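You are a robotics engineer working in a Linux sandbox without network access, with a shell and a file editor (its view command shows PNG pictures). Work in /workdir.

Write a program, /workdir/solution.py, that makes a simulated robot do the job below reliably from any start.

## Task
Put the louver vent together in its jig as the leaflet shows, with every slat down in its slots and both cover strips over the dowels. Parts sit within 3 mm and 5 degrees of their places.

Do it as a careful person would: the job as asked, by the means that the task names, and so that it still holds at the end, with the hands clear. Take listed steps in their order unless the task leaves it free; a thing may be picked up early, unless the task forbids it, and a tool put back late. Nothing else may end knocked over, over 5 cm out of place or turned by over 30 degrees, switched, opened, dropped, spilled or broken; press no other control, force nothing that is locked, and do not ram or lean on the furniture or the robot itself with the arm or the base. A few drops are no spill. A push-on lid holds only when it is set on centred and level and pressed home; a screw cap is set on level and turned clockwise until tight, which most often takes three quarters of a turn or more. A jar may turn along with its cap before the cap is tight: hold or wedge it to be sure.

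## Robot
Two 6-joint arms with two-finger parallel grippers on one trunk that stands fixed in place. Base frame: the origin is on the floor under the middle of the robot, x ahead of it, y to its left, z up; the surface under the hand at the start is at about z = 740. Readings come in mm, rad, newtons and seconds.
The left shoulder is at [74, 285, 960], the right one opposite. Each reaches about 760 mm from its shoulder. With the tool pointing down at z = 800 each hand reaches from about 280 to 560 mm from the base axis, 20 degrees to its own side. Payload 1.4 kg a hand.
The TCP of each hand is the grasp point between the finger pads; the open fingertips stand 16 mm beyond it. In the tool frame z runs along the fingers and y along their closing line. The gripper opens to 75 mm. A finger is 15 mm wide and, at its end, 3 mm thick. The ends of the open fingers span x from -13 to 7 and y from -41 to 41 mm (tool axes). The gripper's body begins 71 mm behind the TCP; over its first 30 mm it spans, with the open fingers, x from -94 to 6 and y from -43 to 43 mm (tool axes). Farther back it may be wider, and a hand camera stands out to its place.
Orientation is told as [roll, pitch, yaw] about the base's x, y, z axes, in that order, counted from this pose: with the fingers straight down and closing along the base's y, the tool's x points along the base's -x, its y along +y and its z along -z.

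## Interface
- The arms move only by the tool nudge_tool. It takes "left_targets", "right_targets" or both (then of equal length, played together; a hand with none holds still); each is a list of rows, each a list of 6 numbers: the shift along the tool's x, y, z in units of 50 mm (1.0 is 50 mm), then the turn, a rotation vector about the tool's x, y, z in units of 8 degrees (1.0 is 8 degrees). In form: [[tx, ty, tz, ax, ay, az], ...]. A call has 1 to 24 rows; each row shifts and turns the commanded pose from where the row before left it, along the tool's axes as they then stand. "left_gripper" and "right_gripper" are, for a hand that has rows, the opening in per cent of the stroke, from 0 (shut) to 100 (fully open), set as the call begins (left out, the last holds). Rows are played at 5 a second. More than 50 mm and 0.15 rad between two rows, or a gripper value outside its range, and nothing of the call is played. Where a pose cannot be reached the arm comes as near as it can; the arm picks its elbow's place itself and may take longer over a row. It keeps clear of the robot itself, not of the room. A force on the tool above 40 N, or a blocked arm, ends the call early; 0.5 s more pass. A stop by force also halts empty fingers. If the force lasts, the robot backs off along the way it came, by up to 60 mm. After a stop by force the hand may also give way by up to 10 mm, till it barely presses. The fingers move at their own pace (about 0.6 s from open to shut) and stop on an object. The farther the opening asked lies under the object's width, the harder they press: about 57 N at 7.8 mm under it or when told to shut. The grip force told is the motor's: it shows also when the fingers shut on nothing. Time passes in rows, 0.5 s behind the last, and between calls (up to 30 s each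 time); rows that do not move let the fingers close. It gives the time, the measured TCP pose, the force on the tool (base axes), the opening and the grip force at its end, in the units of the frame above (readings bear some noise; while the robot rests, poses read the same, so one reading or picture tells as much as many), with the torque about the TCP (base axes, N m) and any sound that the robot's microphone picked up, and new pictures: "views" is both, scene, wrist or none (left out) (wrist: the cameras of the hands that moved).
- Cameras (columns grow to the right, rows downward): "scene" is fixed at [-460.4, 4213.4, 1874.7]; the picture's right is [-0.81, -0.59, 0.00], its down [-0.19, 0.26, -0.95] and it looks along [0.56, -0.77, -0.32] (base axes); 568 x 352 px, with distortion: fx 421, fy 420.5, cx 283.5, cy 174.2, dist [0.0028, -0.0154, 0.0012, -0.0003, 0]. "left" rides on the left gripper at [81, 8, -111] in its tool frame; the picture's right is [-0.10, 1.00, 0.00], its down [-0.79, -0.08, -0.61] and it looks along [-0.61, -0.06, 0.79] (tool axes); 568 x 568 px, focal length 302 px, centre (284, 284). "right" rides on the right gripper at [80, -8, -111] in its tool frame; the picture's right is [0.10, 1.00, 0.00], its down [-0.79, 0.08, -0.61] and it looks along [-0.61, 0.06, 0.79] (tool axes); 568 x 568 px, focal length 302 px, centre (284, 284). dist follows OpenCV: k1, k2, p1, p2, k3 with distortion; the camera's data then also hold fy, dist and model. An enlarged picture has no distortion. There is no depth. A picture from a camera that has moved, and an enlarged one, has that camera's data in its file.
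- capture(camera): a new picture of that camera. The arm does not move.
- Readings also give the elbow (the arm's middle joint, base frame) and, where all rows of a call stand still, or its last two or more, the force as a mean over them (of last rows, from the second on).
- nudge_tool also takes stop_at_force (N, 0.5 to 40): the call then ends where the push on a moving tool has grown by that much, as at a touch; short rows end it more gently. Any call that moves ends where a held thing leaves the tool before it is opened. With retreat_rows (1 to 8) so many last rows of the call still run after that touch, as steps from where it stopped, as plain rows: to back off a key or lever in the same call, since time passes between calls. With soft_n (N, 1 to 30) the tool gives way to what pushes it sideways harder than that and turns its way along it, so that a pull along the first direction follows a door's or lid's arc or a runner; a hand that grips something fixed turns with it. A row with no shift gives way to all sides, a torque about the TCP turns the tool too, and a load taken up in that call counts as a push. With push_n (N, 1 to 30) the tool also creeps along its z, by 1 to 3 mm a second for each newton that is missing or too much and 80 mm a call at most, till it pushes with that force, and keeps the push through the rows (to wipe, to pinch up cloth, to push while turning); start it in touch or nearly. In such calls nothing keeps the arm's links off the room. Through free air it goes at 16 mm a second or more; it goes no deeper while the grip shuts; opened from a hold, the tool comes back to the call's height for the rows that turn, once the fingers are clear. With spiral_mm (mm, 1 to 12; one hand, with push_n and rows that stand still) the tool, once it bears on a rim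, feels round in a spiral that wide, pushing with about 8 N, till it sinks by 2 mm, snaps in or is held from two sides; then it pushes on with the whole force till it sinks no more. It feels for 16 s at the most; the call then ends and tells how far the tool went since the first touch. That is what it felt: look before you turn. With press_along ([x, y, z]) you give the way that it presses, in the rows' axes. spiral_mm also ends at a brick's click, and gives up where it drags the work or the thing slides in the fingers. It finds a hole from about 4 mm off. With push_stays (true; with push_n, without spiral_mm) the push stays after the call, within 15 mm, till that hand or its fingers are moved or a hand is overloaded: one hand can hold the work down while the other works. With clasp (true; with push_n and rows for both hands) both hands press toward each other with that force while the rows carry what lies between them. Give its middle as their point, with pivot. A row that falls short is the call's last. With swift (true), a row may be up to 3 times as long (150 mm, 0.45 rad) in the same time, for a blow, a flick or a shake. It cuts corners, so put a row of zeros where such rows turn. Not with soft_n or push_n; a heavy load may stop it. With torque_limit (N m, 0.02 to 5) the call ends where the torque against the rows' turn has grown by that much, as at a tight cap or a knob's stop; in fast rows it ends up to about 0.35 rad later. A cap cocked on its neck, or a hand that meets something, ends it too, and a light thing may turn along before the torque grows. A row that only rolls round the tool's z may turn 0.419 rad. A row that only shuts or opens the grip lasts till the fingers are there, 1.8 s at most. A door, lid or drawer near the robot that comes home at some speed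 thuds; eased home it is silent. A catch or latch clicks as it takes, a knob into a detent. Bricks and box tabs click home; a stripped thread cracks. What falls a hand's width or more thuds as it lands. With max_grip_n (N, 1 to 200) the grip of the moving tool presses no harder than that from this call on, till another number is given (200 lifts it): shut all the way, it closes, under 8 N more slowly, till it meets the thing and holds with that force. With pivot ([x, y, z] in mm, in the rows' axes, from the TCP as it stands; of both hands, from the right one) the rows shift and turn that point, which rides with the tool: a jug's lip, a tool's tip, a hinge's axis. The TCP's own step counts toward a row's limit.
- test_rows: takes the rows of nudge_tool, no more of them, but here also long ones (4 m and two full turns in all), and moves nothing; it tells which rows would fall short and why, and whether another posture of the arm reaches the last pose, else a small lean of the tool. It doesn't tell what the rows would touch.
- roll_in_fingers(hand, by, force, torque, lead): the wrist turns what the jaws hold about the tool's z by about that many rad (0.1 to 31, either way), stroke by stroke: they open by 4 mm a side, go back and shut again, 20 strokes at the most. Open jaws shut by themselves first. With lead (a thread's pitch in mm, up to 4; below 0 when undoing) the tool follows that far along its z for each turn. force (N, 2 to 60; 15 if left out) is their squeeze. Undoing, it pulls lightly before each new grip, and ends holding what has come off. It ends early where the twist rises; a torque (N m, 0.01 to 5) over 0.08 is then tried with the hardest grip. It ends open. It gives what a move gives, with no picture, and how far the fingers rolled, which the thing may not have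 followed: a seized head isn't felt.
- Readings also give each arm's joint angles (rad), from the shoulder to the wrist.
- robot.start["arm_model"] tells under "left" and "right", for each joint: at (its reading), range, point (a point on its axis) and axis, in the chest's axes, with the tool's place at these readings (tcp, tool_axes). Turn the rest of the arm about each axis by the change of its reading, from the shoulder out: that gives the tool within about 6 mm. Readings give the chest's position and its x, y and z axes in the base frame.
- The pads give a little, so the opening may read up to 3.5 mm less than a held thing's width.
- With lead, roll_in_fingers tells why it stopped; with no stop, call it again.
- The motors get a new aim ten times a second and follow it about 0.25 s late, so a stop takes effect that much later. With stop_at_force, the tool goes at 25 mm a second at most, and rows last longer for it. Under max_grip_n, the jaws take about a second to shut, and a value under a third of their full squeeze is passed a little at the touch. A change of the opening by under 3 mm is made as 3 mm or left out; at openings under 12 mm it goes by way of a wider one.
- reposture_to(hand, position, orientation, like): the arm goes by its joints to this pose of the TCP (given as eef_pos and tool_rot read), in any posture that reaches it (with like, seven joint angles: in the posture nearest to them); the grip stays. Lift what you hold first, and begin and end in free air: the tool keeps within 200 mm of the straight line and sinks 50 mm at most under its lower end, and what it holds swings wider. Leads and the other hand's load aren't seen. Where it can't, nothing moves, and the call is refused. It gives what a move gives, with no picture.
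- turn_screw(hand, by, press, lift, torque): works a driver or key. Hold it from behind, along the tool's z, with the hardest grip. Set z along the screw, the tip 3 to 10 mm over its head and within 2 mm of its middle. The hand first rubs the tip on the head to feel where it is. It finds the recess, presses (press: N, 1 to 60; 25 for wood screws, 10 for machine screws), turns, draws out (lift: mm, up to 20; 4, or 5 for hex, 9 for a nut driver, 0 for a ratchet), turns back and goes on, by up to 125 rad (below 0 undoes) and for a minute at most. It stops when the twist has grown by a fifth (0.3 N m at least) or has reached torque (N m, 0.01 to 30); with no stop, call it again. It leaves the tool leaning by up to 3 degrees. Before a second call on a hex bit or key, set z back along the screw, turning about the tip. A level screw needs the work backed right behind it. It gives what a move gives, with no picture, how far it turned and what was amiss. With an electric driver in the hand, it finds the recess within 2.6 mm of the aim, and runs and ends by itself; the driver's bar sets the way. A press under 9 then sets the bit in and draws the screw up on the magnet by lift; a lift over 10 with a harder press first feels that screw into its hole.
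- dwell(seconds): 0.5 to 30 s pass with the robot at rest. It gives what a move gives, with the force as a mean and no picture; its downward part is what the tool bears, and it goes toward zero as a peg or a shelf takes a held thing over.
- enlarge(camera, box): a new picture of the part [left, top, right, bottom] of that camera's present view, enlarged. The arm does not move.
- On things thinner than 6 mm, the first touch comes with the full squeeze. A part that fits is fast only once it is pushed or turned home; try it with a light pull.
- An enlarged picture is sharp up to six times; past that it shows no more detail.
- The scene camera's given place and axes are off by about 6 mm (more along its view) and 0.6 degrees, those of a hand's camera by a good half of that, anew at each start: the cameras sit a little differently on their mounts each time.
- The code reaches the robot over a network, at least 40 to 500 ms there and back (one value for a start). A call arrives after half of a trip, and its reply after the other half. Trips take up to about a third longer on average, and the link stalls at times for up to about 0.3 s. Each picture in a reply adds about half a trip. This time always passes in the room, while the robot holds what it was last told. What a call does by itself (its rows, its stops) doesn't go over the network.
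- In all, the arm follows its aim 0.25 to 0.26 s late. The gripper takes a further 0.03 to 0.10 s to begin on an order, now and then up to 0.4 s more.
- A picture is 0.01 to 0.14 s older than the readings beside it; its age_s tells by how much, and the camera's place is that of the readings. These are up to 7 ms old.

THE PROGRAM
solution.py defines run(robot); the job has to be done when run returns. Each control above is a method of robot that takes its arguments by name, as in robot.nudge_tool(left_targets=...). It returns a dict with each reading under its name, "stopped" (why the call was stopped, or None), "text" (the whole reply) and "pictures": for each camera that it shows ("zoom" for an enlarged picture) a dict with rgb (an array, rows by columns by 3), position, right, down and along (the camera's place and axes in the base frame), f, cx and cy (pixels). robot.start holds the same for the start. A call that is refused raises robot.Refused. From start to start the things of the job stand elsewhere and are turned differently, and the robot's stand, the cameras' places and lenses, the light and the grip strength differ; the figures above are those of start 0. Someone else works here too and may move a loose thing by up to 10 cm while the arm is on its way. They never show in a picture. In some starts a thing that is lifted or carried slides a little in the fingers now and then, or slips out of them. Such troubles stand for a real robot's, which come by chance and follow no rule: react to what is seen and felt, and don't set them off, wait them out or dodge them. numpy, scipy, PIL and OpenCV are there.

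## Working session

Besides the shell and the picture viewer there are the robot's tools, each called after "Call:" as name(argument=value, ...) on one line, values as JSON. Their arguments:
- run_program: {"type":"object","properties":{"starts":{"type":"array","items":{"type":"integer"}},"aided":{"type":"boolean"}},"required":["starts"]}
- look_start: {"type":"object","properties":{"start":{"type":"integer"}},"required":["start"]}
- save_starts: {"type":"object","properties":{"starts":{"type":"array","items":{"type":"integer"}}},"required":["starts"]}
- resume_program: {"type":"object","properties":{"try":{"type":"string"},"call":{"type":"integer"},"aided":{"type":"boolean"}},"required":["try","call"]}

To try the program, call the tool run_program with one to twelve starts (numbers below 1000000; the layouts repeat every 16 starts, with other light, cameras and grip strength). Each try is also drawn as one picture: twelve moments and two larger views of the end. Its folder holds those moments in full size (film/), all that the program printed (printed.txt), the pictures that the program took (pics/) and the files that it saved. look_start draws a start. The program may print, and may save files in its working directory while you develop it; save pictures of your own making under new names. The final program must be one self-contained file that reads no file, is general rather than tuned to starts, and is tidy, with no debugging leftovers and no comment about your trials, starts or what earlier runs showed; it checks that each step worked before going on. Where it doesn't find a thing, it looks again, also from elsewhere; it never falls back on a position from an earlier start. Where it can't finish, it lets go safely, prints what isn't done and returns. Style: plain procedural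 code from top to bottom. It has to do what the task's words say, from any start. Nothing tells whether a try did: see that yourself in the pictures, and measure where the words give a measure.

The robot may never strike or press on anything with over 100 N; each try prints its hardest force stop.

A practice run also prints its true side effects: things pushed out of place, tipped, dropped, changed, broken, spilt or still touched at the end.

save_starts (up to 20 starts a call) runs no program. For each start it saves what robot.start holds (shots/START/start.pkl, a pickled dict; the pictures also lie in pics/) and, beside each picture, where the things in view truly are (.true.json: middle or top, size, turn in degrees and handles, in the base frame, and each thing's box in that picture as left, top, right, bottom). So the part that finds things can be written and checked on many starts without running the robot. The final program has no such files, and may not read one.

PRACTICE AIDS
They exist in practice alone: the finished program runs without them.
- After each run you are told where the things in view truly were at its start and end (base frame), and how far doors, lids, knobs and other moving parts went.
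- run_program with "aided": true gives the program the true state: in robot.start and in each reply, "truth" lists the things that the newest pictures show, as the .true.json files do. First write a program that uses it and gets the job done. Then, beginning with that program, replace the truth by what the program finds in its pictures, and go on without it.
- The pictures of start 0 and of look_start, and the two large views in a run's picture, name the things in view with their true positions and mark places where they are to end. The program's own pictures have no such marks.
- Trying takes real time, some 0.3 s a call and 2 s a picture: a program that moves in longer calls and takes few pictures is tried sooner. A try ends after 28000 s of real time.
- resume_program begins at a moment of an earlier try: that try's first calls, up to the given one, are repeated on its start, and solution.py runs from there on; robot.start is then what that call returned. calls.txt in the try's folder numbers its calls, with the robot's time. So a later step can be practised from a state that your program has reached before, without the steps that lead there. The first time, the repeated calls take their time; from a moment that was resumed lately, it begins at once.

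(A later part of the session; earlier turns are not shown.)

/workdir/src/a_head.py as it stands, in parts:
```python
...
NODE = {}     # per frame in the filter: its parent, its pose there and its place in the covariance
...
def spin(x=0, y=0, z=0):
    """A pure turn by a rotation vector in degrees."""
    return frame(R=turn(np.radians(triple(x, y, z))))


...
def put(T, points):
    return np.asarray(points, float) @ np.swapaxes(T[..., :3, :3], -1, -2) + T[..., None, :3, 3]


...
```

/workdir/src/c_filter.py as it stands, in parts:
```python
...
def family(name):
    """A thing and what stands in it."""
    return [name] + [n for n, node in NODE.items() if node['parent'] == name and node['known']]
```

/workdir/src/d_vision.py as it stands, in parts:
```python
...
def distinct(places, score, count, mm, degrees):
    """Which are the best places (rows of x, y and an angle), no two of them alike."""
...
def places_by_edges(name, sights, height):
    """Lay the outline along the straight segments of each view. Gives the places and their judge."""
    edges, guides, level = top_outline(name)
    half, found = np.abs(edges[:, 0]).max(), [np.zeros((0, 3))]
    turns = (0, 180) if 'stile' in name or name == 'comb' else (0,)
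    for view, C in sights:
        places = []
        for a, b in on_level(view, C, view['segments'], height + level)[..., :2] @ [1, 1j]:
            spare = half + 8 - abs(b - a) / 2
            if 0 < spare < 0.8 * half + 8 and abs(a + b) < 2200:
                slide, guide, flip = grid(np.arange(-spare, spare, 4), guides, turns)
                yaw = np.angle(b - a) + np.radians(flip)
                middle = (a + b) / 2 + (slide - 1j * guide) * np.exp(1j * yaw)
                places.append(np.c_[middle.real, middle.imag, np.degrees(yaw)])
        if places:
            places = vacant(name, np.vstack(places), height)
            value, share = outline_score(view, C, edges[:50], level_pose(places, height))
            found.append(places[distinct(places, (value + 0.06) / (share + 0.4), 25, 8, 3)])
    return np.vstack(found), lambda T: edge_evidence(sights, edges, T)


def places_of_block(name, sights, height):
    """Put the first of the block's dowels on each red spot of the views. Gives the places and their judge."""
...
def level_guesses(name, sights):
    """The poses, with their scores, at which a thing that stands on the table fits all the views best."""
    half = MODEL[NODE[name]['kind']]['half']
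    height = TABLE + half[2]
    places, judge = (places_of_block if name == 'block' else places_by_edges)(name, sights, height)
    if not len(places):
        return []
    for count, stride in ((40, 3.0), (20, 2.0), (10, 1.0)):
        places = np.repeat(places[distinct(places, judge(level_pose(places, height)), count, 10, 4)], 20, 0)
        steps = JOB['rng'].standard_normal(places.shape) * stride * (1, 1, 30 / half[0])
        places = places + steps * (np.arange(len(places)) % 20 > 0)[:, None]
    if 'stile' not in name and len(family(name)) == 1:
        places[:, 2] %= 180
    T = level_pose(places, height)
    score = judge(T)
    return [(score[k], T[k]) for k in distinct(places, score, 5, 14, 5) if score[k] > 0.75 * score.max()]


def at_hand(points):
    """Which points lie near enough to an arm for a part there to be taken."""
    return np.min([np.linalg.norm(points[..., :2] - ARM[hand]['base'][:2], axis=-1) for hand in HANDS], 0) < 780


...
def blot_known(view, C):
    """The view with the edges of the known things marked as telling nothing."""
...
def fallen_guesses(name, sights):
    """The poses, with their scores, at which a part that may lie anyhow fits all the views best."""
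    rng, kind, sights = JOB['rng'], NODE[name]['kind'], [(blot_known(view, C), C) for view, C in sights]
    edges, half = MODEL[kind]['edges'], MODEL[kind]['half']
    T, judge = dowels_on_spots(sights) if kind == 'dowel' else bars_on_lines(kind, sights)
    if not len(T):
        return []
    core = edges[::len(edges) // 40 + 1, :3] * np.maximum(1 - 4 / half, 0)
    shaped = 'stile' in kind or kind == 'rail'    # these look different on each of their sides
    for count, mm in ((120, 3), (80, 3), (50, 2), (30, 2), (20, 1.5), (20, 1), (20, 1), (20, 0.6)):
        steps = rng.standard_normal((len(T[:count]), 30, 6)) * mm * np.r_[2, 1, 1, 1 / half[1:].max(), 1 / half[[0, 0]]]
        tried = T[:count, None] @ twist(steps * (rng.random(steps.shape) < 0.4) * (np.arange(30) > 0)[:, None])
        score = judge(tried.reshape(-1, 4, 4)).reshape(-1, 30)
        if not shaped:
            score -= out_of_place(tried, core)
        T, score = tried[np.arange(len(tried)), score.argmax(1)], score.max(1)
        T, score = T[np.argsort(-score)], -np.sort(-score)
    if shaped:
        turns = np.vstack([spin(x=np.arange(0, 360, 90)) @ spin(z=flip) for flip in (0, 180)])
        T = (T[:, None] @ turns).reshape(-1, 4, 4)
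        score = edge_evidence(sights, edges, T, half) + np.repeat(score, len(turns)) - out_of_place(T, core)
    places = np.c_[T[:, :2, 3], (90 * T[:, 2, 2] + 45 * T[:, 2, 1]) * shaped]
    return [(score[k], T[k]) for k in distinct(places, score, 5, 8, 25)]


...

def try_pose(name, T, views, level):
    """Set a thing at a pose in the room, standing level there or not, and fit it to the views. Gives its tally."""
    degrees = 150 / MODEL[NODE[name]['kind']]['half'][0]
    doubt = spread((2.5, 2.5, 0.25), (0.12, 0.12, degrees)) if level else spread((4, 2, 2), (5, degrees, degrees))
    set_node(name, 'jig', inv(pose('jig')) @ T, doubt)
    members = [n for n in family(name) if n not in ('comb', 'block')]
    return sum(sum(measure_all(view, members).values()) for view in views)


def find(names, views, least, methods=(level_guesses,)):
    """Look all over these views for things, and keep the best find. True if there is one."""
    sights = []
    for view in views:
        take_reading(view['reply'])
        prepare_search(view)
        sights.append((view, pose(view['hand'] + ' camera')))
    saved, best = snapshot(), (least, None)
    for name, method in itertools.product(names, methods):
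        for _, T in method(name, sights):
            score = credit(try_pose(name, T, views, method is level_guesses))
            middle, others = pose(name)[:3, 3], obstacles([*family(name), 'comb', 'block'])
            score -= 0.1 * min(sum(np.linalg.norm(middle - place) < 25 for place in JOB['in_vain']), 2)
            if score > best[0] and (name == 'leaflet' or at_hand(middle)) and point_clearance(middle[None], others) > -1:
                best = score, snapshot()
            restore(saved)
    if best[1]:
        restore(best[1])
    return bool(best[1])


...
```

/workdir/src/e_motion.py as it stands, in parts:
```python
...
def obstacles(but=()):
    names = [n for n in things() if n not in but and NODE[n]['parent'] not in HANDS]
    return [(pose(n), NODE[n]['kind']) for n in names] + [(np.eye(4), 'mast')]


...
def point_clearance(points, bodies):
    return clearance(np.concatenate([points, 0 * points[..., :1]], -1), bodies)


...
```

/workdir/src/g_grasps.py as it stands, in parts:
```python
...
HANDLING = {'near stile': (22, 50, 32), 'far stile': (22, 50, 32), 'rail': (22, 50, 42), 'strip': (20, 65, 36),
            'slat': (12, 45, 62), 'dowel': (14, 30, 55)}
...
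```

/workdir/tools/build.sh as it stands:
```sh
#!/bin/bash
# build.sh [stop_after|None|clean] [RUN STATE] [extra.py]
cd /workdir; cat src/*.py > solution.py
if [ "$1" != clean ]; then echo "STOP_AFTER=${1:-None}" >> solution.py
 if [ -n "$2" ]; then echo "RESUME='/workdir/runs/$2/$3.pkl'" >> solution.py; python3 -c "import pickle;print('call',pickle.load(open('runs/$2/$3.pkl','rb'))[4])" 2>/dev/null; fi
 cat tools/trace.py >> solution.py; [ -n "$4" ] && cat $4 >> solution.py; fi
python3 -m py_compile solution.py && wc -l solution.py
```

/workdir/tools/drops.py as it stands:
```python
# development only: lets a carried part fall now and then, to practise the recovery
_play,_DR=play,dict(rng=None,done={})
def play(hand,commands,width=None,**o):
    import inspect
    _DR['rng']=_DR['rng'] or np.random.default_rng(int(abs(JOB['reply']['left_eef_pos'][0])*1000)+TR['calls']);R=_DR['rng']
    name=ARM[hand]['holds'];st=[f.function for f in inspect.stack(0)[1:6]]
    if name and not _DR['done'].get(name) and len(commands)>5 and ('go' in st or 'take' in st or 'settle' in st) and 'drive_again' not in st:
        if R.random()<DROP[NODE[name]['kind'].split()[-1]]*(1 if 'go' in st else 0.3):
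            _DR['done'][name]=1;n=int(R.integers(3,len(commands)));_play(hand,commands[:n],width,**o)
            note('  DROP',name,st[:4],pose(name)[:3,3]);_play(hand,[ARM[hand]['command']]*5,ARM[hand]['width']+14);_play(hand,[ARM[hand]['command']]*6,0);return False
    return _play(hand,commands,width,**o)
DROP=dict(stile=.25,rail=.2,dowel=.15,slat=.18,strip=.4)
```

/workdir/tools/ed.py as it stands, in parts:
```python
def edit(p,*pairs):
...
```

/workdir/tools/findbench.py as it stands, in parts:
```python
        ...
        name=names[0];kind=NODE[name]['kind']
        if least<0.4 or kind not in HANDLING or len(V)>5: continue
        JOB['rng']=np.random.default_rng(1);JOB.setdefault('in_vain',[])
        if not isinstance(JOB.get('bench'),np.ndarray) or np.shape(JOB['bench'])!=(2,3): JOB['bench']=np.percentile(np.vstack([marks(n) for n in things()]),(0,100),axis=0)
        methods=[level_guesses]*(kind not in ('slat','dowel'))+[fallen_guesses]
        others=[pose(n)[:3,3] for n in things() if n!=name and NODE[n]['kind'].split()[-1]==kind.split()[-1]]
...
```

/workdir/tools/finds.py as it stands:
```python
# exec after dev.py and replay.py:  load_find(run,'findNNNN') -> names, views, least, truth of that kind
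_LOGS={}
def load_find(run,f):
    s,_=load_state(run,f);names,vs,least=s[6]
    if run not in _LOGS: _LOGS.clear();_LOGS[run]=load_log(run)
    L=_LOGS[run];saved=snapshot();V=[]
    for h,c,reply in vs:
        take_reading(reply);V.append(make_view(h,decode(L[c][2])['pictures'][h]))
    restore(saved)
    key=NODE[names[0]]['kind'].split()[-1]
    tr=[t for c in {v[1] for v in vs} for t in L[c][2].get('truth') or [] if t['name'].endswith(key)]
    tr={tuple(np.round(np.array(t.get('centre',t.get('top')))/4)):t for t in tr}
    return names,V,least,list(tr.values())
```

```bash
cd /workdir; sed -n 1,262p src/d_vision.py
```

```text
# ---------------------------------------------------------------- fitting edges to pictures

FREE_ROWS = 392                # below this row the hand's own body fills its picture
FIT_FLOOR = spread(0.12, 0.04)
SURPRISE = spread(2.5, 0.5)    # how far an arm may stand from its error model in a new kind of posture


def make_view(hand, picture):
    rgb = np.asarray(picture['rgb'])
    return dict(hand=hand, reply=JOB['reply'], f=picture['f'], centre=np.array([picture['cx'], picture['cy']]) - 0.5,
                log=np.log(rgb.astype(np.float32) + 12), horizon=(FREE_ROWS - 284) / 302)


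def project(view, points):
    return view['f'] * points[..., :2] / np.maximum(points[..., 2:], 1) + view['centre']


def in_picture(view, points, border=4):
    pixels = project(view, points)
    inside = ((pixels > border) & (pixels < len(view['log']) - 1 - border)).all(-1)
    return inside & (points[..., 2] > 30) & (points[..., 1] < view['horizon'] * points[..., 2])


def finger_offsets(width):
    return {'finger+': shift(y=width / 2), 'finger-': shift(y=-width / 2)}


def hand_bodies(T, width, own=False):
    """What a hand hides, as pose, kind and margin."""
    bodies = [(T @ offset, kind, 2.0) for kind, offset in finger_offsets(width).items()]
    return bodies if own else bodies + [(T, 'palm', 2.0)]


def bodies_in_room(hand, own=True):
    """What may hide things from a hand's camera, with or without its own fingers."""
    bodies = [(pose(name), NODE[name]['kind'], -0.3) for name in things()]
    bodies += [(np.eye(4), 'beam', 3), (np.eye(4), 'mast', 0)]
    bodies += hand_bodies(pose(OTHER[hand]), ARM[OTHER[hand]]['width'])
    return bodies + hand_bodies(pose(hand), ARM[hand]['width'], True) * own


def hidden(eye, points, bodies):
    """True where the line of sight from the eye to a point passes through a body."""
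    hit = np.zeros(len(points), bool)
    rays = unit(points - eye)
    for T, kind, margin in bodies:
        model, to = MODEL[kind], T[:3, 3] - eye
        near = ~hit & (to @ to - np.maximum(rays @ to, 0) ** 2 < 1.1 * model['half'] @ model['half'])
        if near.any():
            normals = model['solids'][..., :3]
            outside = normals @ (-to @ T[:3, :3]) + model['solids'][..., 3] - margin
            rate = np.einsum('nk,spk->nsp', (points[near] - eye) @ T[:3, :3], normals)
            t = -outside / np.where(np.abs(rate) < 1e-9, 1e-9, rate)
            first, last = np.where(rate <= -1e-9, t, 0).max(2), np.where(rate > -1e-9, t, 1).min(2)
            hit[near] = (np.maximum(first, 0) < np.minimum(last, 1)).any(1)
    return hit


def model_edges(kind, T, eye):
    """Edge samples of a thing in its own frame; those of a dowel depend on where it is seen from."""
    if kind != 'dowel':
        return MODEL[kind]['edges']
    x, y, z = put(inv(T), [eye])[0]
    edges = [MODEL[kind]['edges']]
    for end in (-1, 1):
        facing, steep = x * end > 29, abs(x - 29 * end) > np.hypot(y, z)
        arcs = [(27, 5, np.arange(-50, 51, 25) + 180 * facing)] * bool(steep)
        arcs += [(29, 3.2, np.arange(0, 360, 45) if facing else np.arange(-50, 51, 25))] * bool(facing or not steep)
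        for reach, radius, degrees in arcs:
            t = np.radians(degrees)
            edges.append(np.c_[triple(end * reach, radius * np.sin(t), radius * np.cos(t)),
                               triple(0, np.cos(t), -np.sin(t)), 1 + 0 * t])
    edges = np.vstack(edges)
    R = turn([np.arctan2(-y, z), 0, 0])
    return np.c_[edges[:, :3] @ R.T, edges[:, 3:6] @ R.T, edges[:, 6]]


def visible_edges(view, C, kind, T, bodies):
    """The samples that the camera at C sees, their pixels and normals, and how a twist moves them."""
    edges = model_edges(kind, T, C[:3, 3])
    seen = inv(C) @ T
    edges = edges[in_picture(view, put(seen, edges[:, :3]))]
    edges = edges[~hidden(C[:3, 3], put(T, edges[:, :3]), bodies)]
    points = put(seen, edges[:, :3])
    tangents = project(view, points + edges[:, 3:6] @ seen[:3, :3].T) - project(view, points)
    long = np.linalg.norm(tangents, axis=1) > 0.15 * view['f'] / points[:, 2]
    edges, points, tangents = edges[long], points[long], unit(tangents[long])
    normals = np.c_[-tangents[:, 1], tangents[:, 0]]
    pull = np.c_[normals, -(normals * points[:, :2]).sum(1) / points[:, 2]] * view['f'] / points[:, 2:]
    pull = pull @ seen[:3, :3]
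    return edges, project(view, points), normals, np.c_[pull, np.cross(edges[:, :3], pull)]


def sample(image, pixels):
    flat = pixels.reshape(len(pixels), -1, 2).astype(np.float32)
    values = cv2.remap(image, flat[..., 0], flat[..., 1], cv2.INTER_LINEAR, borderMode=cv2.BORDER_REPLICATE)
    return values.reshape(pixels.shape[:-1] + image.shape[2:])


def edge_peaks(view, pixels, normals, reach, blur, to_red):
    """Offsets and strengths of the clearest steps along each normal; where to_red is 1 or -1, of steps to red."""
    steps = np.arange(-reach - 3, reach + 3.1, 0.5)
    along = pixels[:, None] + steps[:, None] * normals[:, None]
    sideways = 1.5 * np.c_[normals[:, 1], -normals[:, 0]][:, None]
    profile = sum(sample(view['log'], along + s * sideways) for s in (-1, 0, 1)) / 3
    slope = gaussian_filter1d(profile, 2 * blur, axis=1, order=1)[:, 6:-6] * 2 * blur / 0.9
    redder = 2 * (slope[..., 0] - slope[..., 1]) * to_red[:, None]
    slope = np.where(to_red[:, None], redder, np.sqrt((slope ** 2).mean(2)))
    inner = slope[:, 1:-1]
    tops = np.where((inner > slope[:, :-2]) & (inner >= slope[:, 2:]) & (inner > 0.012), inner, 0)
    j = np.argsort(-tops, axis=1)[:, :3 + reach // 6]
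    a, b, c, height = (np.take_along_axis(v, j, 1) for v in (slope[:, :-2], inner, slope[:, 2:], tops))
    offsets = (j + 1 + np.clip(0.5 * (a - c) / np.minimum(a - 2 * b + c, -1e-9), -0.5, 0.5)) / 2 - reach
    return offsets, height ** 2 / (height ** 2 + 0.04 ** 2)


def best_draw(offsets, strengths, weights, A, reach, fine):
    """The draw z of the prior whose shifts A z meet the most edges, by annealed sampling."""
    rng, steps = JOB['rng'], np.arange(-reach, reach + 0.1, 0.5)
    rows = np.arange(len(A)) * (len(steps) + 2)
    draws = rng.standard_normal((1500, 6))
    draws[0] = 0
    width = max(np.sqrt((A ** 2).sum(1).mean()) / 3, fine)
    while True:
        table = (strengths[..., None] * np.exp(-0.5 * ((offsets[..., None] - steps) / width) ** 2)).max(1)
        table = np.pad(table * weights[:, None], ((0, 0), (1, 1))).ravel()
        stride = np.linalg.cholesky(np.linalg.inv(3 * A.T @ A / len(A) / width ** 2 + 4 * np.eye(6)))
        for _ in range(2):
            bins = np.clip(np.rint(2 * (draws @ A.T + reach)).astype(int) + 1, 0, len(steps) + 1)
            score = table[bins + rows].sum(1) - 0.7 * (draws ** 2).sum(1)
            best = draws[np.argsort(-score)[:20]]
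            draws = np.repeat(best, 20, 0) + rng.standard_normal((400, 6)) @ stride.T * rng.uniform(0.2, 1.2, (400, 1))
            draws[::20] = best
        if width <= fine:
            return best[0]
        width = max(width / 1.7, fine)


def fit_edges(view, C, kind, T, prior, bodies):
    """Fit one model to a view. Gives the measurement and how well the edges bear it out, or None."""
    d, own = np.zeros(6), [kind] * ('solids' in MODEL[kind])
    for first in (True, False):
        moved = T @ twist(d)
        edges, pixels, normals, J = visible_edges(view, C, kind, moved, bodies + [(moved, k, -0.3) for k in own])
        if len(edges) < 10:
            return None
        weights = edges[:, 6]
        scale = view['f'] / np.median(put(inv(C) @ moved, edges[:, :3])[:, 2])
        fine = np.hypot(0.7, 0.3 * scale)
        doubt = np.sqrt(np.einsum('ni,ij,nj->n', J, prior, J).mean()) if first else 0
        reach = int(np.clip(3 * doubt + 3 * fine, 4, 70))
        inward = np.sign(((project(view, (inv(C) @ moved)[:3, 3]) - pixels) * normals).sum(1))
        to_red = inward * (np.abs(edges[:, 0]) < 28) * (kind == 'dowel')
        offsets, strengths = edge_peaks(view, pixels, normals, reach, np.hypot(0.85, 0.25 * scale), to_red)
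        offsets += (J @ d)[:, None]
        if doubt > fine:
            root = np.linalg.cholesky(prior)
            d = root @ best_draw(offsets, strengths, weights, J @ root, reach, 1.2 * fine)
        for width in fine * np.array([1.5, 1.2, 1, 1, 1]):
            near = strengths * np.exp(-0.5 * ((offsets - (J @ d)[:, None]) / width) ** 2)
            total = near.sum(1)
            borne = total / (total + 0.15)
            W = J.T * (borne * weights / (1.3 * width) ** 2)
            H, g = W @ J, W @ ((near * offsets).sum(1) / np.maximum(total, 1e-12))
            d = prior @ np.linalg.solve(np.eye(6) + H @ prior, g)
        if np.abs(J @ d).max() < 2 * fine:
            break
    met = near.max(1)
    crosswise = np.abs(J[:, 0]) > 0.5 * np.linalg.norm(J[:, :3], axis=1)
    ends = crosswise & (np.abs(edges[:, 0]) > 0.75 * MODEL[kind]['half'][0])
    tally = np.array([[weights[part] @ met[part], weights[part].sum()] for part in (~ends, ends)])
    return dict(H=H, g=g, twist=d, tally=tally)


def support(tally):
    """A tally holds the edge samples that were met and those in sight: of the body, and of the ends."""
    return tally[:, 0].sum() / (tally[:, 1].sum() + 3)


def credit(tally):
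    """Like support, but the ends count for much: a bar that slid along itself misses only there."""
    return (tally[:, 0] / (tally[:, 1] + (8, 3))) @ (0.6, 0.4)


def measure(view, name, least=0.42):
    """Fit a thing to a view and take the fit in if the picture bears it out. Gives the edge tally."""
    camera, kind, T = view['hand'] + ' camera', NODE[name]['kind'], pose(name)
    C = pose(camera)
    if not in_picture(view, put(inv(C) @ T, MODEL[kind]['edges'][::2, :3])).any():
        return np.zeros((2, 2))
    A = relation(name, camera)
    bodies = [b for b in bodies_in_room(view['hand']) if b[1] != kind or not np.array_equal(b[0], T)]
    fit = fit_edges(view, C, kind, T, A @ JOB['P'] @ A.T + np.diag(FIT_FLOOR ** 2), bodies)
    if fit is None:
        return np.zeros((2, 2))
    if support(fit['tally']) > least:
        absorb(A, fit['H'], fit['g'], FIT_FLOOR)
    return fit['tally']


def measure_fingers(view):
    """Fit the open fingers to their own camera's picture, which tells how it sits on its mount."""
    take_reading(view['reply'])
    hand, camera = view['hand'], view['hand'] + ' camera'
    offsets = finger_offsets(ARM[hand]['width'])
    both = [MODEL[kind]['edges'] + np.r_[T[:3, 3], 0, 0, 0, 0] for kind, T in offsets.items()]
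    MODEL['fingers'] = dict(edges=np.vstack(both), half=MODEL['finger+']['half'])
    A = relation(hand, camera)
    fit = fit_edges(view, pose(camera), 'fingers', pose(hand), A @ JOB['P'] @ A.T + np.diag(FIT_FLOOR ** 2), [])
    if fit and support(fit['tally']) > 0.55:
        absorb(A, fit['H'], fit['g'], spread(0.3, 1.0))


def register(view, names):
    """Fit things that stand still to a view all at once, which finds the camera's place even if it is far off."""
    take_reading(view['reply'])
    hand, camera = view['hand'], view['hand'] + ' camera'
    C, bodies, rows = pose(camera), bodies_in_room(view['hand']), []
    for name in names:
        kind, T = NODE[name]['kind'], inv(pose('jig')) @ pose(name)
        edges = visible_edges(view, C, kind, pose(name), bodies)[0]
        weight = min(0.6, 70 / (len(edges) + 1))
        rows.append(np.c_[put(T, edges[:, :3]), edges[:, 3:6] @ T[:3, :3].T, edges[:, 6] * weight])
    MODEL['room'] = dict(edges=np.vstack(rows), half=MODEL['jig']['half'])
    A, at = relation('jig', camera), NODE[hand + ' play']['at']
    root = A[:, at] * SURPRISE
    fit = fit_edges(view, C, 'room', pose('jig'), A @ JOB['P'] @ A.T + root @ root.T, [])
    if fit and fit['tally'][:, 1].sum() > 45 and support(fit['tally']) > 0.4:
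        surprise = np.linalg.solve(A[:, at], fit['twist'])
        JOB['P'][at, at] += np.outer(surprise, surprise) / 2
        absorb(A, fit['H'] / 4, fit['g'] / 4, FIT_FLOOR)


def measure_all(view, names=None):
    """Fit the things to a view, those that the camera's place is best fixed by first."""
    take_reading(view['reply'])
    C = inv(pose(view['hand'] + ' camera'))

    def worth(name):
        edges = MODEL[NODE[name]['kind']]['edges']
        own = JOB['P'][NODE[name]['at'], NODE[name]['at']]
        sure = 1 if name == 'jig' else 1 / (1 + np.trace(own[:3, :3]))
        return sure * in_picture(view, put(C @ pose(name), edges[:, :3])).sum()

    names = [n for n in things() if n not in ('leaflet', 'comb', 'block')] if names is None else names
    return {name: measure(view, name) for name in sorted(names, key=worth, reverse=True)}


# ---------------------------------------------------------------- finding things

def on_level(view, C, pixels, height):
    """Where the rays through these pixels meet a level plane."""
    rays = np.concatenate([(pixels - view['centre']) / view['f'], np.ones(pixels.shape[:-1] + (1,))], -1) @ C[:3, :3].T
    return C[:3, 3] + rays * (height - C[2, 3]) / np.minimum(rays[..., 2:], -1e-3)


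def off_stops(points):
    """How far points in the jig's frame lie beside the middle lines of its stops."""
    x, y = np.abs(points[..., 0]) - STOP[0] - 8.5, np.abs(points[..., 1]) - STOP[1] - 8.5
    return np.minimum(np.hypot(x - np.clip(x, -63, 0), y), np.hypot(x, y - np.clip(y, -53, 0)))
```

```bash
cd /workdir; pgrep -f findbench; grep -n "level_guesses\|top_outline\|places_by_edges\|vacant(\|out_of_place\|level_pose" src/*.py; awk 'length>120' src/*.py; cat tools/ed.py
```

```text
src/d_vision.py:336:def top_outline(name):
src/d_vision.py:405:def level_pose(places, height):
src/d_vision.py:409:def places_by_edges(name, sights, height):
src/d_vision.py:411:    edges, guides, level = top_outline(name)
src/d_vision.py:424:            places = vacant(name, np.vstack(places), height)
src/d_vision.py:425:            value, share = outline_score(view, C, edges[:50], level_pose(places, height))
src/d_vision.py:437:    places, edges = vacant(name, np.c_[middle.real, middle.imag, yaw], height), top_outline(name)[0][:40]
src/d_vision.py:441:def level_guesses(name, sights):
src/d_vision.py:445:    places, judge = (places_of_block if name == 'block' else places_by_edges)(name, sights, height)
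src/d_vision.py:449:        places = np.repeat(places[distinct(places, judge(level_pose(places, height)), count, 10, 4)], 20, 0)
src/d_vision.py:454:    T = level_pose(places, height)
src/d_vision.py:464:def vacant(name, places, height):
src/d_vision.py:468:    nearest = put(level_pose(places, height), foot)[..., 0].min(1)
src/d_vision.py:474:        points = put(inv(T) @ level_pose(places[near], height), foot)
src/d_vision.py:564:            score -= out_of_place(tried, core)
src/d_vision.py:570:        score = edge_evidence(sights, edges, T, half) + np.repeat(score, len(turns)) - out_of_place(T, core)
src/d_vision.py:575:def out_of_place(T, core):
src/d_vision.py:591:def find(names, views, least, methods=(level_guesses,)):
src/d_vision.py:601:            score = credit(try_pose(name, T, views, method is level_guesses))
src/f_views.py:130:    methods = [level_guesses] * (kind not in ('slat', 'dowel')) + [fallen_guesses] * (kind in HANDLING)
src/g_grasps.py:192:        T = level_pose(vacant(name, rng.uniform((*low[:2], 0), (700, high[1], 360), (count, 3)), height), height)
            if score > best[0] and (name == 'leaflet' or at_hand(middle)) and point_clearance(middle[None], others) > -1:
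def edit(p,*pairs):
    p='/workdir/'+p;s=open(p).read()
    for a,b in pairs:
        if isinstance(a,tuple):
            i=s.index(a[0]);j=s.index(a[1],i) if a[1] else len(s);s=s[:i]+b+s[j:]
        else:
            assert s.count(a)==1,(p,a,s.count(a));s=s.replace(a,b)
    open(p,'w').write(s)
```

```bash
cd /workdir; cat > /tmp/e2.py <<'EOF'
exec(open('/workdir/tools/ed.py').read())
edit('src/d_vision.py',
("""def top_outline(name):
    \"\"\"About a hundred samples of the upper edges of a thing, or of the slats in it.\"\"\"
    rows, members = [], [(np.eye(4), NODE[name]['kind'])]
""","""def top_outline(name, roll=0):
    \"\"\"About a hundred samples of the upper edges of a thing that is rolled so far, or of the slats in it.\"\"\"
    rows, members = [], [(spin(x=roll), NODE[name]['kind'])]
"""),
("""def places_by_edges(name, sights, height):
""","""def same_both_ways(name, roll):
    return 'stile' not in name and len(family(name)) == 1 and roll % 180 == 0


def places_by_edges(name, sights, height, roll):
"""),
("""    edges, guides, level = top_outline(name)
""","""    edges, guides, level = top_outline(name, roll)
"""),
("""    turns = (0, 180) if 'stile' in name or name == 'comb' else (0,)
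""","""    turns = (0,) if same_both_ways(name, roll) else (0, 180)
"""),
("""def level_guesses(name, sights):
""","""def level_guesses(name, sights, roll=0):
"""),
("""    places, judge = (places_of_block if name == 'block' else places_by_edges)(name, sights, height)
""","""    if name == 'block':
        places, judge = places_of_block(name, sights, height)
    else:
        places, judge = places_by_edges(name, sights, height, roll)
"""),
("""    if 'stile' not in name and len(family(name)) == 1:
""","""    if same_both_ways(name, roll):
"""),
("""    return [(score[k], T[k]) for k in distinct(places, score, 5, 14, 5) if score[k] > 0.75 * score.max()]
""","""    return [T[k] @ spin(x=roll) for k in distinct(places, score, 5, 14, 5) if score[k] > 0.75 * score.max()]


def rolled_guesses(name, sights):
    \"\"\"The same for a stile or rail that lies on its side or on its back.\"\"\"
    sights = [(blot_known(view, C), C) for view, C in sights]
    return [T for roll in (90, 180, 270)[:2 + ('stile' in name)] for T in level_guesses(name, sights, roll)]
"""),
("""    \"\"\"The poses, with their scores, at which a thing that stands""","""    \"\"\"The poses at which a thing that stands"""),
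("""    \"\"\"The poses, with their scores, at which a part that may""","""    \"\"\"The poses at which a part that may"""),
("""        if not shaped:
            score -= out_of_place(tried, core)
""","""        score -= afloat(tried, core) + (0 if shaped else sunk(tried, core))
"""),
("""        turns = np.vstack([spin(x=np.arange(0, 360, 90)) @ spin(z=flip) for flip in (0, 180)])
""","""        turns = np.vstack([spin(x=np.arange(0, 360, 90)) @ spin(z=flip) for flip in (0, 180)[:1 + ('stile' in kind)]])
"""),
("""len(turns)) - out_of_place(T, core)
""","""len(turns)) - sunk(T, core)
"""),
("""    return [(score[k], T[k]) for k in distinct(places, score, 5, 8, 25)]
""","""    return list(T[distinct(places, score, 5, 8, 25)])
"""),
(("def out_of_place(T, core):","def try_pose"),"""def sunk(T, core):
    \"\"\"The cost of poses at which the points of a part's core stick in something.\"\"\"
    return 0.05 * np.maximum(-point_clearance(put(T, core), obstacles(['comb', 'block'])), 0)


def afloat(T, core):
    \"\"\"The cost of poses at which a part rests on nothing, or would tip as one half of it rests on nothing.\"\"\"
    gaps = [np.maximum(point_clearance(put(T, core[side * core[:, 0] > -8]), obstacles()) - 9, 0) for side in (-1, 1)]
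    return 0.01 * np.where(np.abs(T[..., 2, 0]) > 0.9, np.min(gaps, 0), np.max(gaps, 0))


"""),
("""        for _, T in method(name, sights):
""","""        for T in method(name, sights):
"""),
("""            if score > best[0] and (name == 'leaflet' or at_hand(middle)) and point_clearance(middle[None], others) > -1:
""","""            free = point_clearance(middle[None], others) > -1
            if score > best[0] and free and (name == 'leaflet' or at_hand(middle)):
"""))
edit('src/f_views.py',
("""    methods = [level_guesses] * (kind not in ('slat', 'dowel')) + [fallen_guesses] * (kind in HANDLING)
""","""    methods = [level_guesses] * (kind not in ('slat', 'dowel')) + [fallen_guesses] * (kind in HANDLING)
    methods += [rolled_guesses] * ('stile' in kind or kind == 'rail')
"""))
edit('tools/findbench.py',("+[fallen_guesses]","+[fallen_guesses]+[rolled_guesses]*('stile' in kind or kind=='rail')"),
("if least<0.4 or","if (len(sys.argv)>4 and kind.split()[-1] not in sys.argv[4]) or least<0.4 or"))
EOF
python3 /tmp/e2.py; awk 'length>120' src/*.py; grep -n "guesses" tools/*.py | cut -c1-150
(OMP_NUM_THREADS=1 python3 tools/findbench.py 0 2 a rail,stile >/tmp/fb0.log 2>&1 &) ; OMP_NUM_THREADS=1 timeout 570 python3 tools/findbench.py 1 2 a rail,stile; while pgrep -f findbench.py >/dev/null; do sleep 3; done; cat /tmp/fb0.log; cat /tmp/fb_a_*.txt | awk '{print $3,$5}' | sort | uniq -c;  cat /tmp/fb_a_*.txt | grep -v good | cut -c1-170
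```

```text
tools/findbench.py:15:        methods=[level_guesses]*(kind not in ('slat','dowel'))+[fallen_guesses]+[rolled_guesses]*('stile' in kind or kind=='rail
      5 rail MISS
     34 rail good
     12 stile MISS
      5 stile WRONG
     24 stile good
021_start100 find0112 stile 2 MISS -  [([521.0, 351.0, 759.0], 0)] 2
021_start100 find0117 stile 3 MISS -  [([521.0, 351.0, 759.0], 0)] 3
021_start109 find0072 stile 2 MISS -  [([588.0, 223.0, 775.0], 4)] 3
022_start210 find0064 stile 2 MISS -  [([521.0, 289.0, 759.0], 0), ([413.0, 431.0, 759.0], 0)] 2
022_start210 find0069 stile 3 MISS -  [([521.0, 289.0, 759.0], 0), ([413.0, 431.0, 759.0], 0)] 3
023_start306 find0110 stile 2 WRONG 16 [493. 312. 759.] [([507.0, 304.0, 759.0], 0), ([561.0, 70.0, 771.0], 0)] 3
023_start308 find0117 stile 2 MISS -  [([522.0, 350.0, 759.0], 0)] 3
023_start308 find0198 rail 2 MISS -  [([709.0, -89.0, 759.0], 0), ([431.0, -105.0, 803.0], 1)] 3
023_start311 find0085 stile 2 MISS -  [([403.0, 433.0, 759.0], 0)] 3
023_start318 find0155 stile 2 MISS -  [([328.0, 159.0, 781.0], 3)] 3
023_start318 find0160 stile 3 WRONG 37 [343. 125. 782.] [([328.0, 159.0, 781.0], 3)] 4
023_start318 find0181 stile 2 WRONG 36 [341. 125. 783.] [([328.0, 159.0, 781.0], 3)] 2
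021_start106 find0079 stile 2 MISS -  [([617.0, 117.0, 780.0], 5)] 2
021_start111 find0068 stile 2 MISS -  [([412.0, 353.0, 797.0], 0)] 3
021_start111 find0200 rail 2 MISS -  [([559.0, 81.0, 759.0], 90)] 2
021_start111 find0204 rail 3 MISS -  [([559.0, 81.0, 759.0], 90)] 3
021_start111 find0209 rail 4 MISS -  [([559.0, 81.0, 759.0], 90)] 4
023_start305 find0062 stile 2 WRONG 23 [411. 376. 759.] [([388.0, 331.0, 759.0], 0), ([393.0, 390.0, 759.0], 0)] 3
023_start307 find0075 stile 2 MISS -  [([510.0, 323.0, 759.0], 0), ([623.0, 166.0, 782.0], 12)] 3
023_start317 find0074 stile 2 MISS -  [([601.0, 144.0, 778.0], 90)] 3
023_start319 find0102 stile 2 WRONG 34 [398. 361. 763.] [([364.0, 361.0, 759.0], 0)] 3
023_start319 find0488 rail 2 MISS -  [([535.0, -237.0, 759.0], 90)] 2
```

```bash
cd /workdir; (OMP_NUM_THREADS=1 python3 tools/findbench.py 0 2 b slat,strip,dowel >/tmp/fb0.log 2>&1 &) ; OMP_NUM_THREADS=1 timeout 570 python3 tools/findbench.py 1 2 b slat,strip,dowel; while pgrep -f findbench.py >/dev/null; do sleep 3; done; cat /tmp/fb0.log; cat /tmp/fb_base_*.txt | awk '{print $3,$5}' | sort | uniq -c | grep -v "rail\|stile"; echo; cat /tmp/fb_b_*.txt | awk '{print $3,$5}' | sort | uniq -c;  cat /tmp/fb_b_*.txt | grep -v good | grep -v dowel| cut -c1-170; grep 111 /tmp/fb_a_*.txt | grep rail
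```

```text
     45 dowel MISS
      9 dowel WRONG
     10 dowel good
      8 slat MISS
     42 slat good
      2 strip WRONG
      8 strip good

     43 dowel MISS
     11 dowel WRONG
     10 dowel good
      8 slat MISS
     42 slat good
      2 strip WRONG
      8 strip good
021_start97 find1324 strip 2 WRONG 27 [517. 527. 746.] [([461.0, 70.0, 796.0], 0), ([496.0, 543.0, 746.0], 0)] 2
021_start97 find1353 strip 2 WRONG 26 [516. 524. 747.] [([461.0, 70.0, 796.0], 0), ([495.0, 541.0, 746.0], 0)] 2
023_start311 find0689 slat 2 MISS -  [([370.0, 168.0, 778.0], 168)] 2
023_start318 find0596 slat 2 MISS -  [([380.0, 115.0, 779.0], 167)] 2
023_start318 find0961 slat 2 MISS -  [([255.0, -218.0, 763.0], 0)] 2
021_start111 find0981 slat 2 MISS -  [([362.0, 89.0, 788.0], 48)] 2
021_start111 find1182 slat 2 MISS -  [([357.0, 23.0, 793.0], 0)] 2
021_start111 find1265 slat 3 MISS -  [([356.0, -30.0, 793.0], 0)] 3
021_start111 find1269 slat 4 MISS -  [([356.0, -30.0, 793.0], 0)] 4
023_start319 find1439 slat 2 MISS -  [([342.0, 28.0, 779.0], 13), ([360.0, 54.0, 788.0], 48)] 2
/tmp/fb_a_1.txt:021_start111 find0178 rail 2 good 8 [551.  82. 760.] [([559.0, 81.0, 759.0], 90)] 2
/tmp/fb_a_1.txt:021_start111 find0182 rail 3 good 9 [550.  82. 760.] [([559.0, 81.0, 759.0], 90)] 3
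/tmp/fb_a_1.txt:021_start111 find0200 rail 2 MISS -  [([559.0, 81.0, 759.0], 90)] 2
/tmp/fb_a_1.txt:021_start111 find0204 rail 3 MISS -  [([559.0, 81.0, 759.0], 90)] 3
/tmp/fb_a_1.txt:021_start111 find0209 rail 4 MISS -  [([559.0, 81.0, 759.0], 90)] 4
```

```bash
cd /workdir; sed -i 's/^DROP=.*/DROP=dict(stile=.08,rail=.22,dowel=.0,slat=.02,strip=.25)/' tools/drops.py; tools/build.sh None "" "" tools/drops.py; cp -r src src_024; cat tools/trace.py | head -70
```

```text
2459 solution.py
# development tail: wraps the program's functions, writes trace.txt, overlay pictures and a replay log
import pickle,time,os,traceback
np.set_printoptions(precision=1,suppress=True,linewidth=200)
TR=dict(f=None,n=0,calls=0,views=0,t0=time.time(),log=[],stop=globals().get('STOP_AFTER'),pics=True,quiet=0)
def note(*a):
    print(f"[{TR['calls']}]",*a,file=TR['f'],flush=True)
def _draw(v,names=None):
    im=np.clip(np.exp(v['log'])-12,0,255)[...,::-1]/255.;im=(255*im**.8).astype(np.uint8)
    im=cv2.resize(im,None,fx=1.5,fy=1.5,interpolation=cv2.INTER_CUBIC);C=pose(v['hand']+' camera');B=bodies_in_room(v['hand'])
    for n in things():
        if n in('comb','block'):continue
        e,uv,nn,J=visible_edges(v,C,NODE[n]['kind'],pose(n),B)
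        for p in (uv+.5)*1.5-.5: cv2.circle(im,tuple((p*16).astype(int).tolist()),18,(255,0,255) if names and n in names else (0,255,0),-1,cv2.LINE_AA,4)
    cv2.imwrite(f"v{v['id']:03d}.jpg",im[::-1,::-1],[1,85])
def _dump(fn,x=None): pickle.dump((snapshot(),JOB['reply'],JOB['rng'],JOB['seated'],TR['calls'],TR['views'],x,JOB['bench']),open(fn+'.pkl','wb'))
def _wrap(name,before=None,after=None):
    f=globals()[name]
    def g(*a,**k):
        c=before(*a,**k) if before else None
        try: r=f(*a,**k)
        except Setback as e:
            if not getattr(e,'told',0): e.told=1;note('SETBACK in',name,':',e);_dump(f"sb{TR['calls']:04d}",(name,a,k))
            raise
        if after: after(r,c,*a,**k)
        return r
    globals()[name]=g
def _tell(leg):
    G=leg['grasp'];k=NODE[leg['name']]['kind']
    o=f"{leg['name']} {leg['hand']} cost {leg['cost']:.1f} tip {put(G,[(0,0,16)])[0]} z {G[:3,2].round(2).tolist()}"
    if 'approach' in leg: o+=f" open {leg['opening']:.0f} askew {min(gap(leg['approach'],S@G)[1] for S in symmetries(k)):.0f}"
    return o+(f" stop {leg['stopover'][:3,3]} aloft {leg['aloft']}" if 'stopover' in leg else f" lift {leg['part'][2,3]:.1f} rel {leg['release']:.0f}")
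def _dt(A,B): d=untwist(inv(A)@B);return np.r_[d[:3],np.degrees(d[3:])]
def _mv(r,c,*a): TR['views']+=1;r['id']=TR['views'];r['call']=TR['calls']
_wrap('make_view',after=_mv)
_wrap('next_leg',after=lambda r,c,*s:note('LEG',_tell(r)))
def _rf(r,c,name,views,*a,**k):
    s=snapshot();t=[measure_all(v,[name])[name] for v in views];restore(s)
    note('  refit',name,r is not None,'v',[v['id'] for v in views],'moved',_dt(c,NODE[name]['T']),'tally',*[x.round().astype(int).ravel().tolist() for x in t])
    if TR['pics']:
        for v in views: take_reading(v['reply']);_draw(v,[name])
    restore(s)
_wrap('refit',lambda name,*a,**k:NODE[name]['T'],_rf)
_wrap('settle',lambda *a,**k:TR['calls'],lambda r,c,h,T,*a,**k:note('  settle',h[0],TR['calls']-c,_dt(T,pose(h))) if TR['calls']-c>2 or gap(T,pose(h))[0]>1 else 0)
_wrap('set_grip',after=lambda r,c,h,w:note(f"  grip {h[0]} {w:.0f} -> {ARM[h]['width']} {JOB['reply'][h+'_grip_force']}N"))
def _os(r,c,*a):
    if TR.get('last')!=r.round(2).tolist(): note('  off',r.ravel(),'F',JOB['reply'][NODE[a[0]]['parent']+'_wrist_force'] if NODE[a[0]]['parent'] in HANDS else '')
    TR['last']=r.round(2).tolist()
_wrap('off_seat',after=_os)
def _fd(r,c,names,views,*a,**k):
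    if not names: return
    note('  find',names,r,[(n,pose(n)[:3,3].round().tolist(),round(np.degrees(np.arctan2(pose(n)[1,0],pose(n)[0,0])))) for n in names if known(n)],'v',views[0]['id'],views[-1]['id'])
    if len(views)<5 and TR['pics']:
        s=snapshot()
        for v in views: take_reading(v['reply']);_draw(v,names)
        restore(s)
def _fb4(names,views,*a):
    if len(a)>1: _dump(f"find{TR['calls']:04d}",(names,[(v['hand'],v['call'],v['reply']) for v in views],a[0]))
_wrap('find',_fb4,_fd)
for _n in('take','leave','put_in','check_seat','go','glide','choose_view','plan_leg'): _wrap(_n)
for _n in('search','push_home','drive_again','put_away','park'): _wrap(_n,lambda *a,_n=_n:note(' ',_n,[x for x in a if isinstance(x,str)]))
class _Stop(BaseException): pass
def _fb(seat):
    _dump(f"state{len(JOB['seated']):02d}")
    if TR['stop'] is not None and len(JOB['seated'])>=TR['stop']: raise _Stop()
    note('SEAT',len(JOB['seated']),seat['title'],f"t={time.time()-TR['t0']:.0f} cpu={time.process_time():.0f}")
_wrap('fill',_fb)
class _Robot:
    def __init__(s,r): s.r=r;s.start=r.start;s.file=open('log.pkl','wb');s.keep('start',{},r.start)
    def keep(s,n,k,q):
        q=dict(q)
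```

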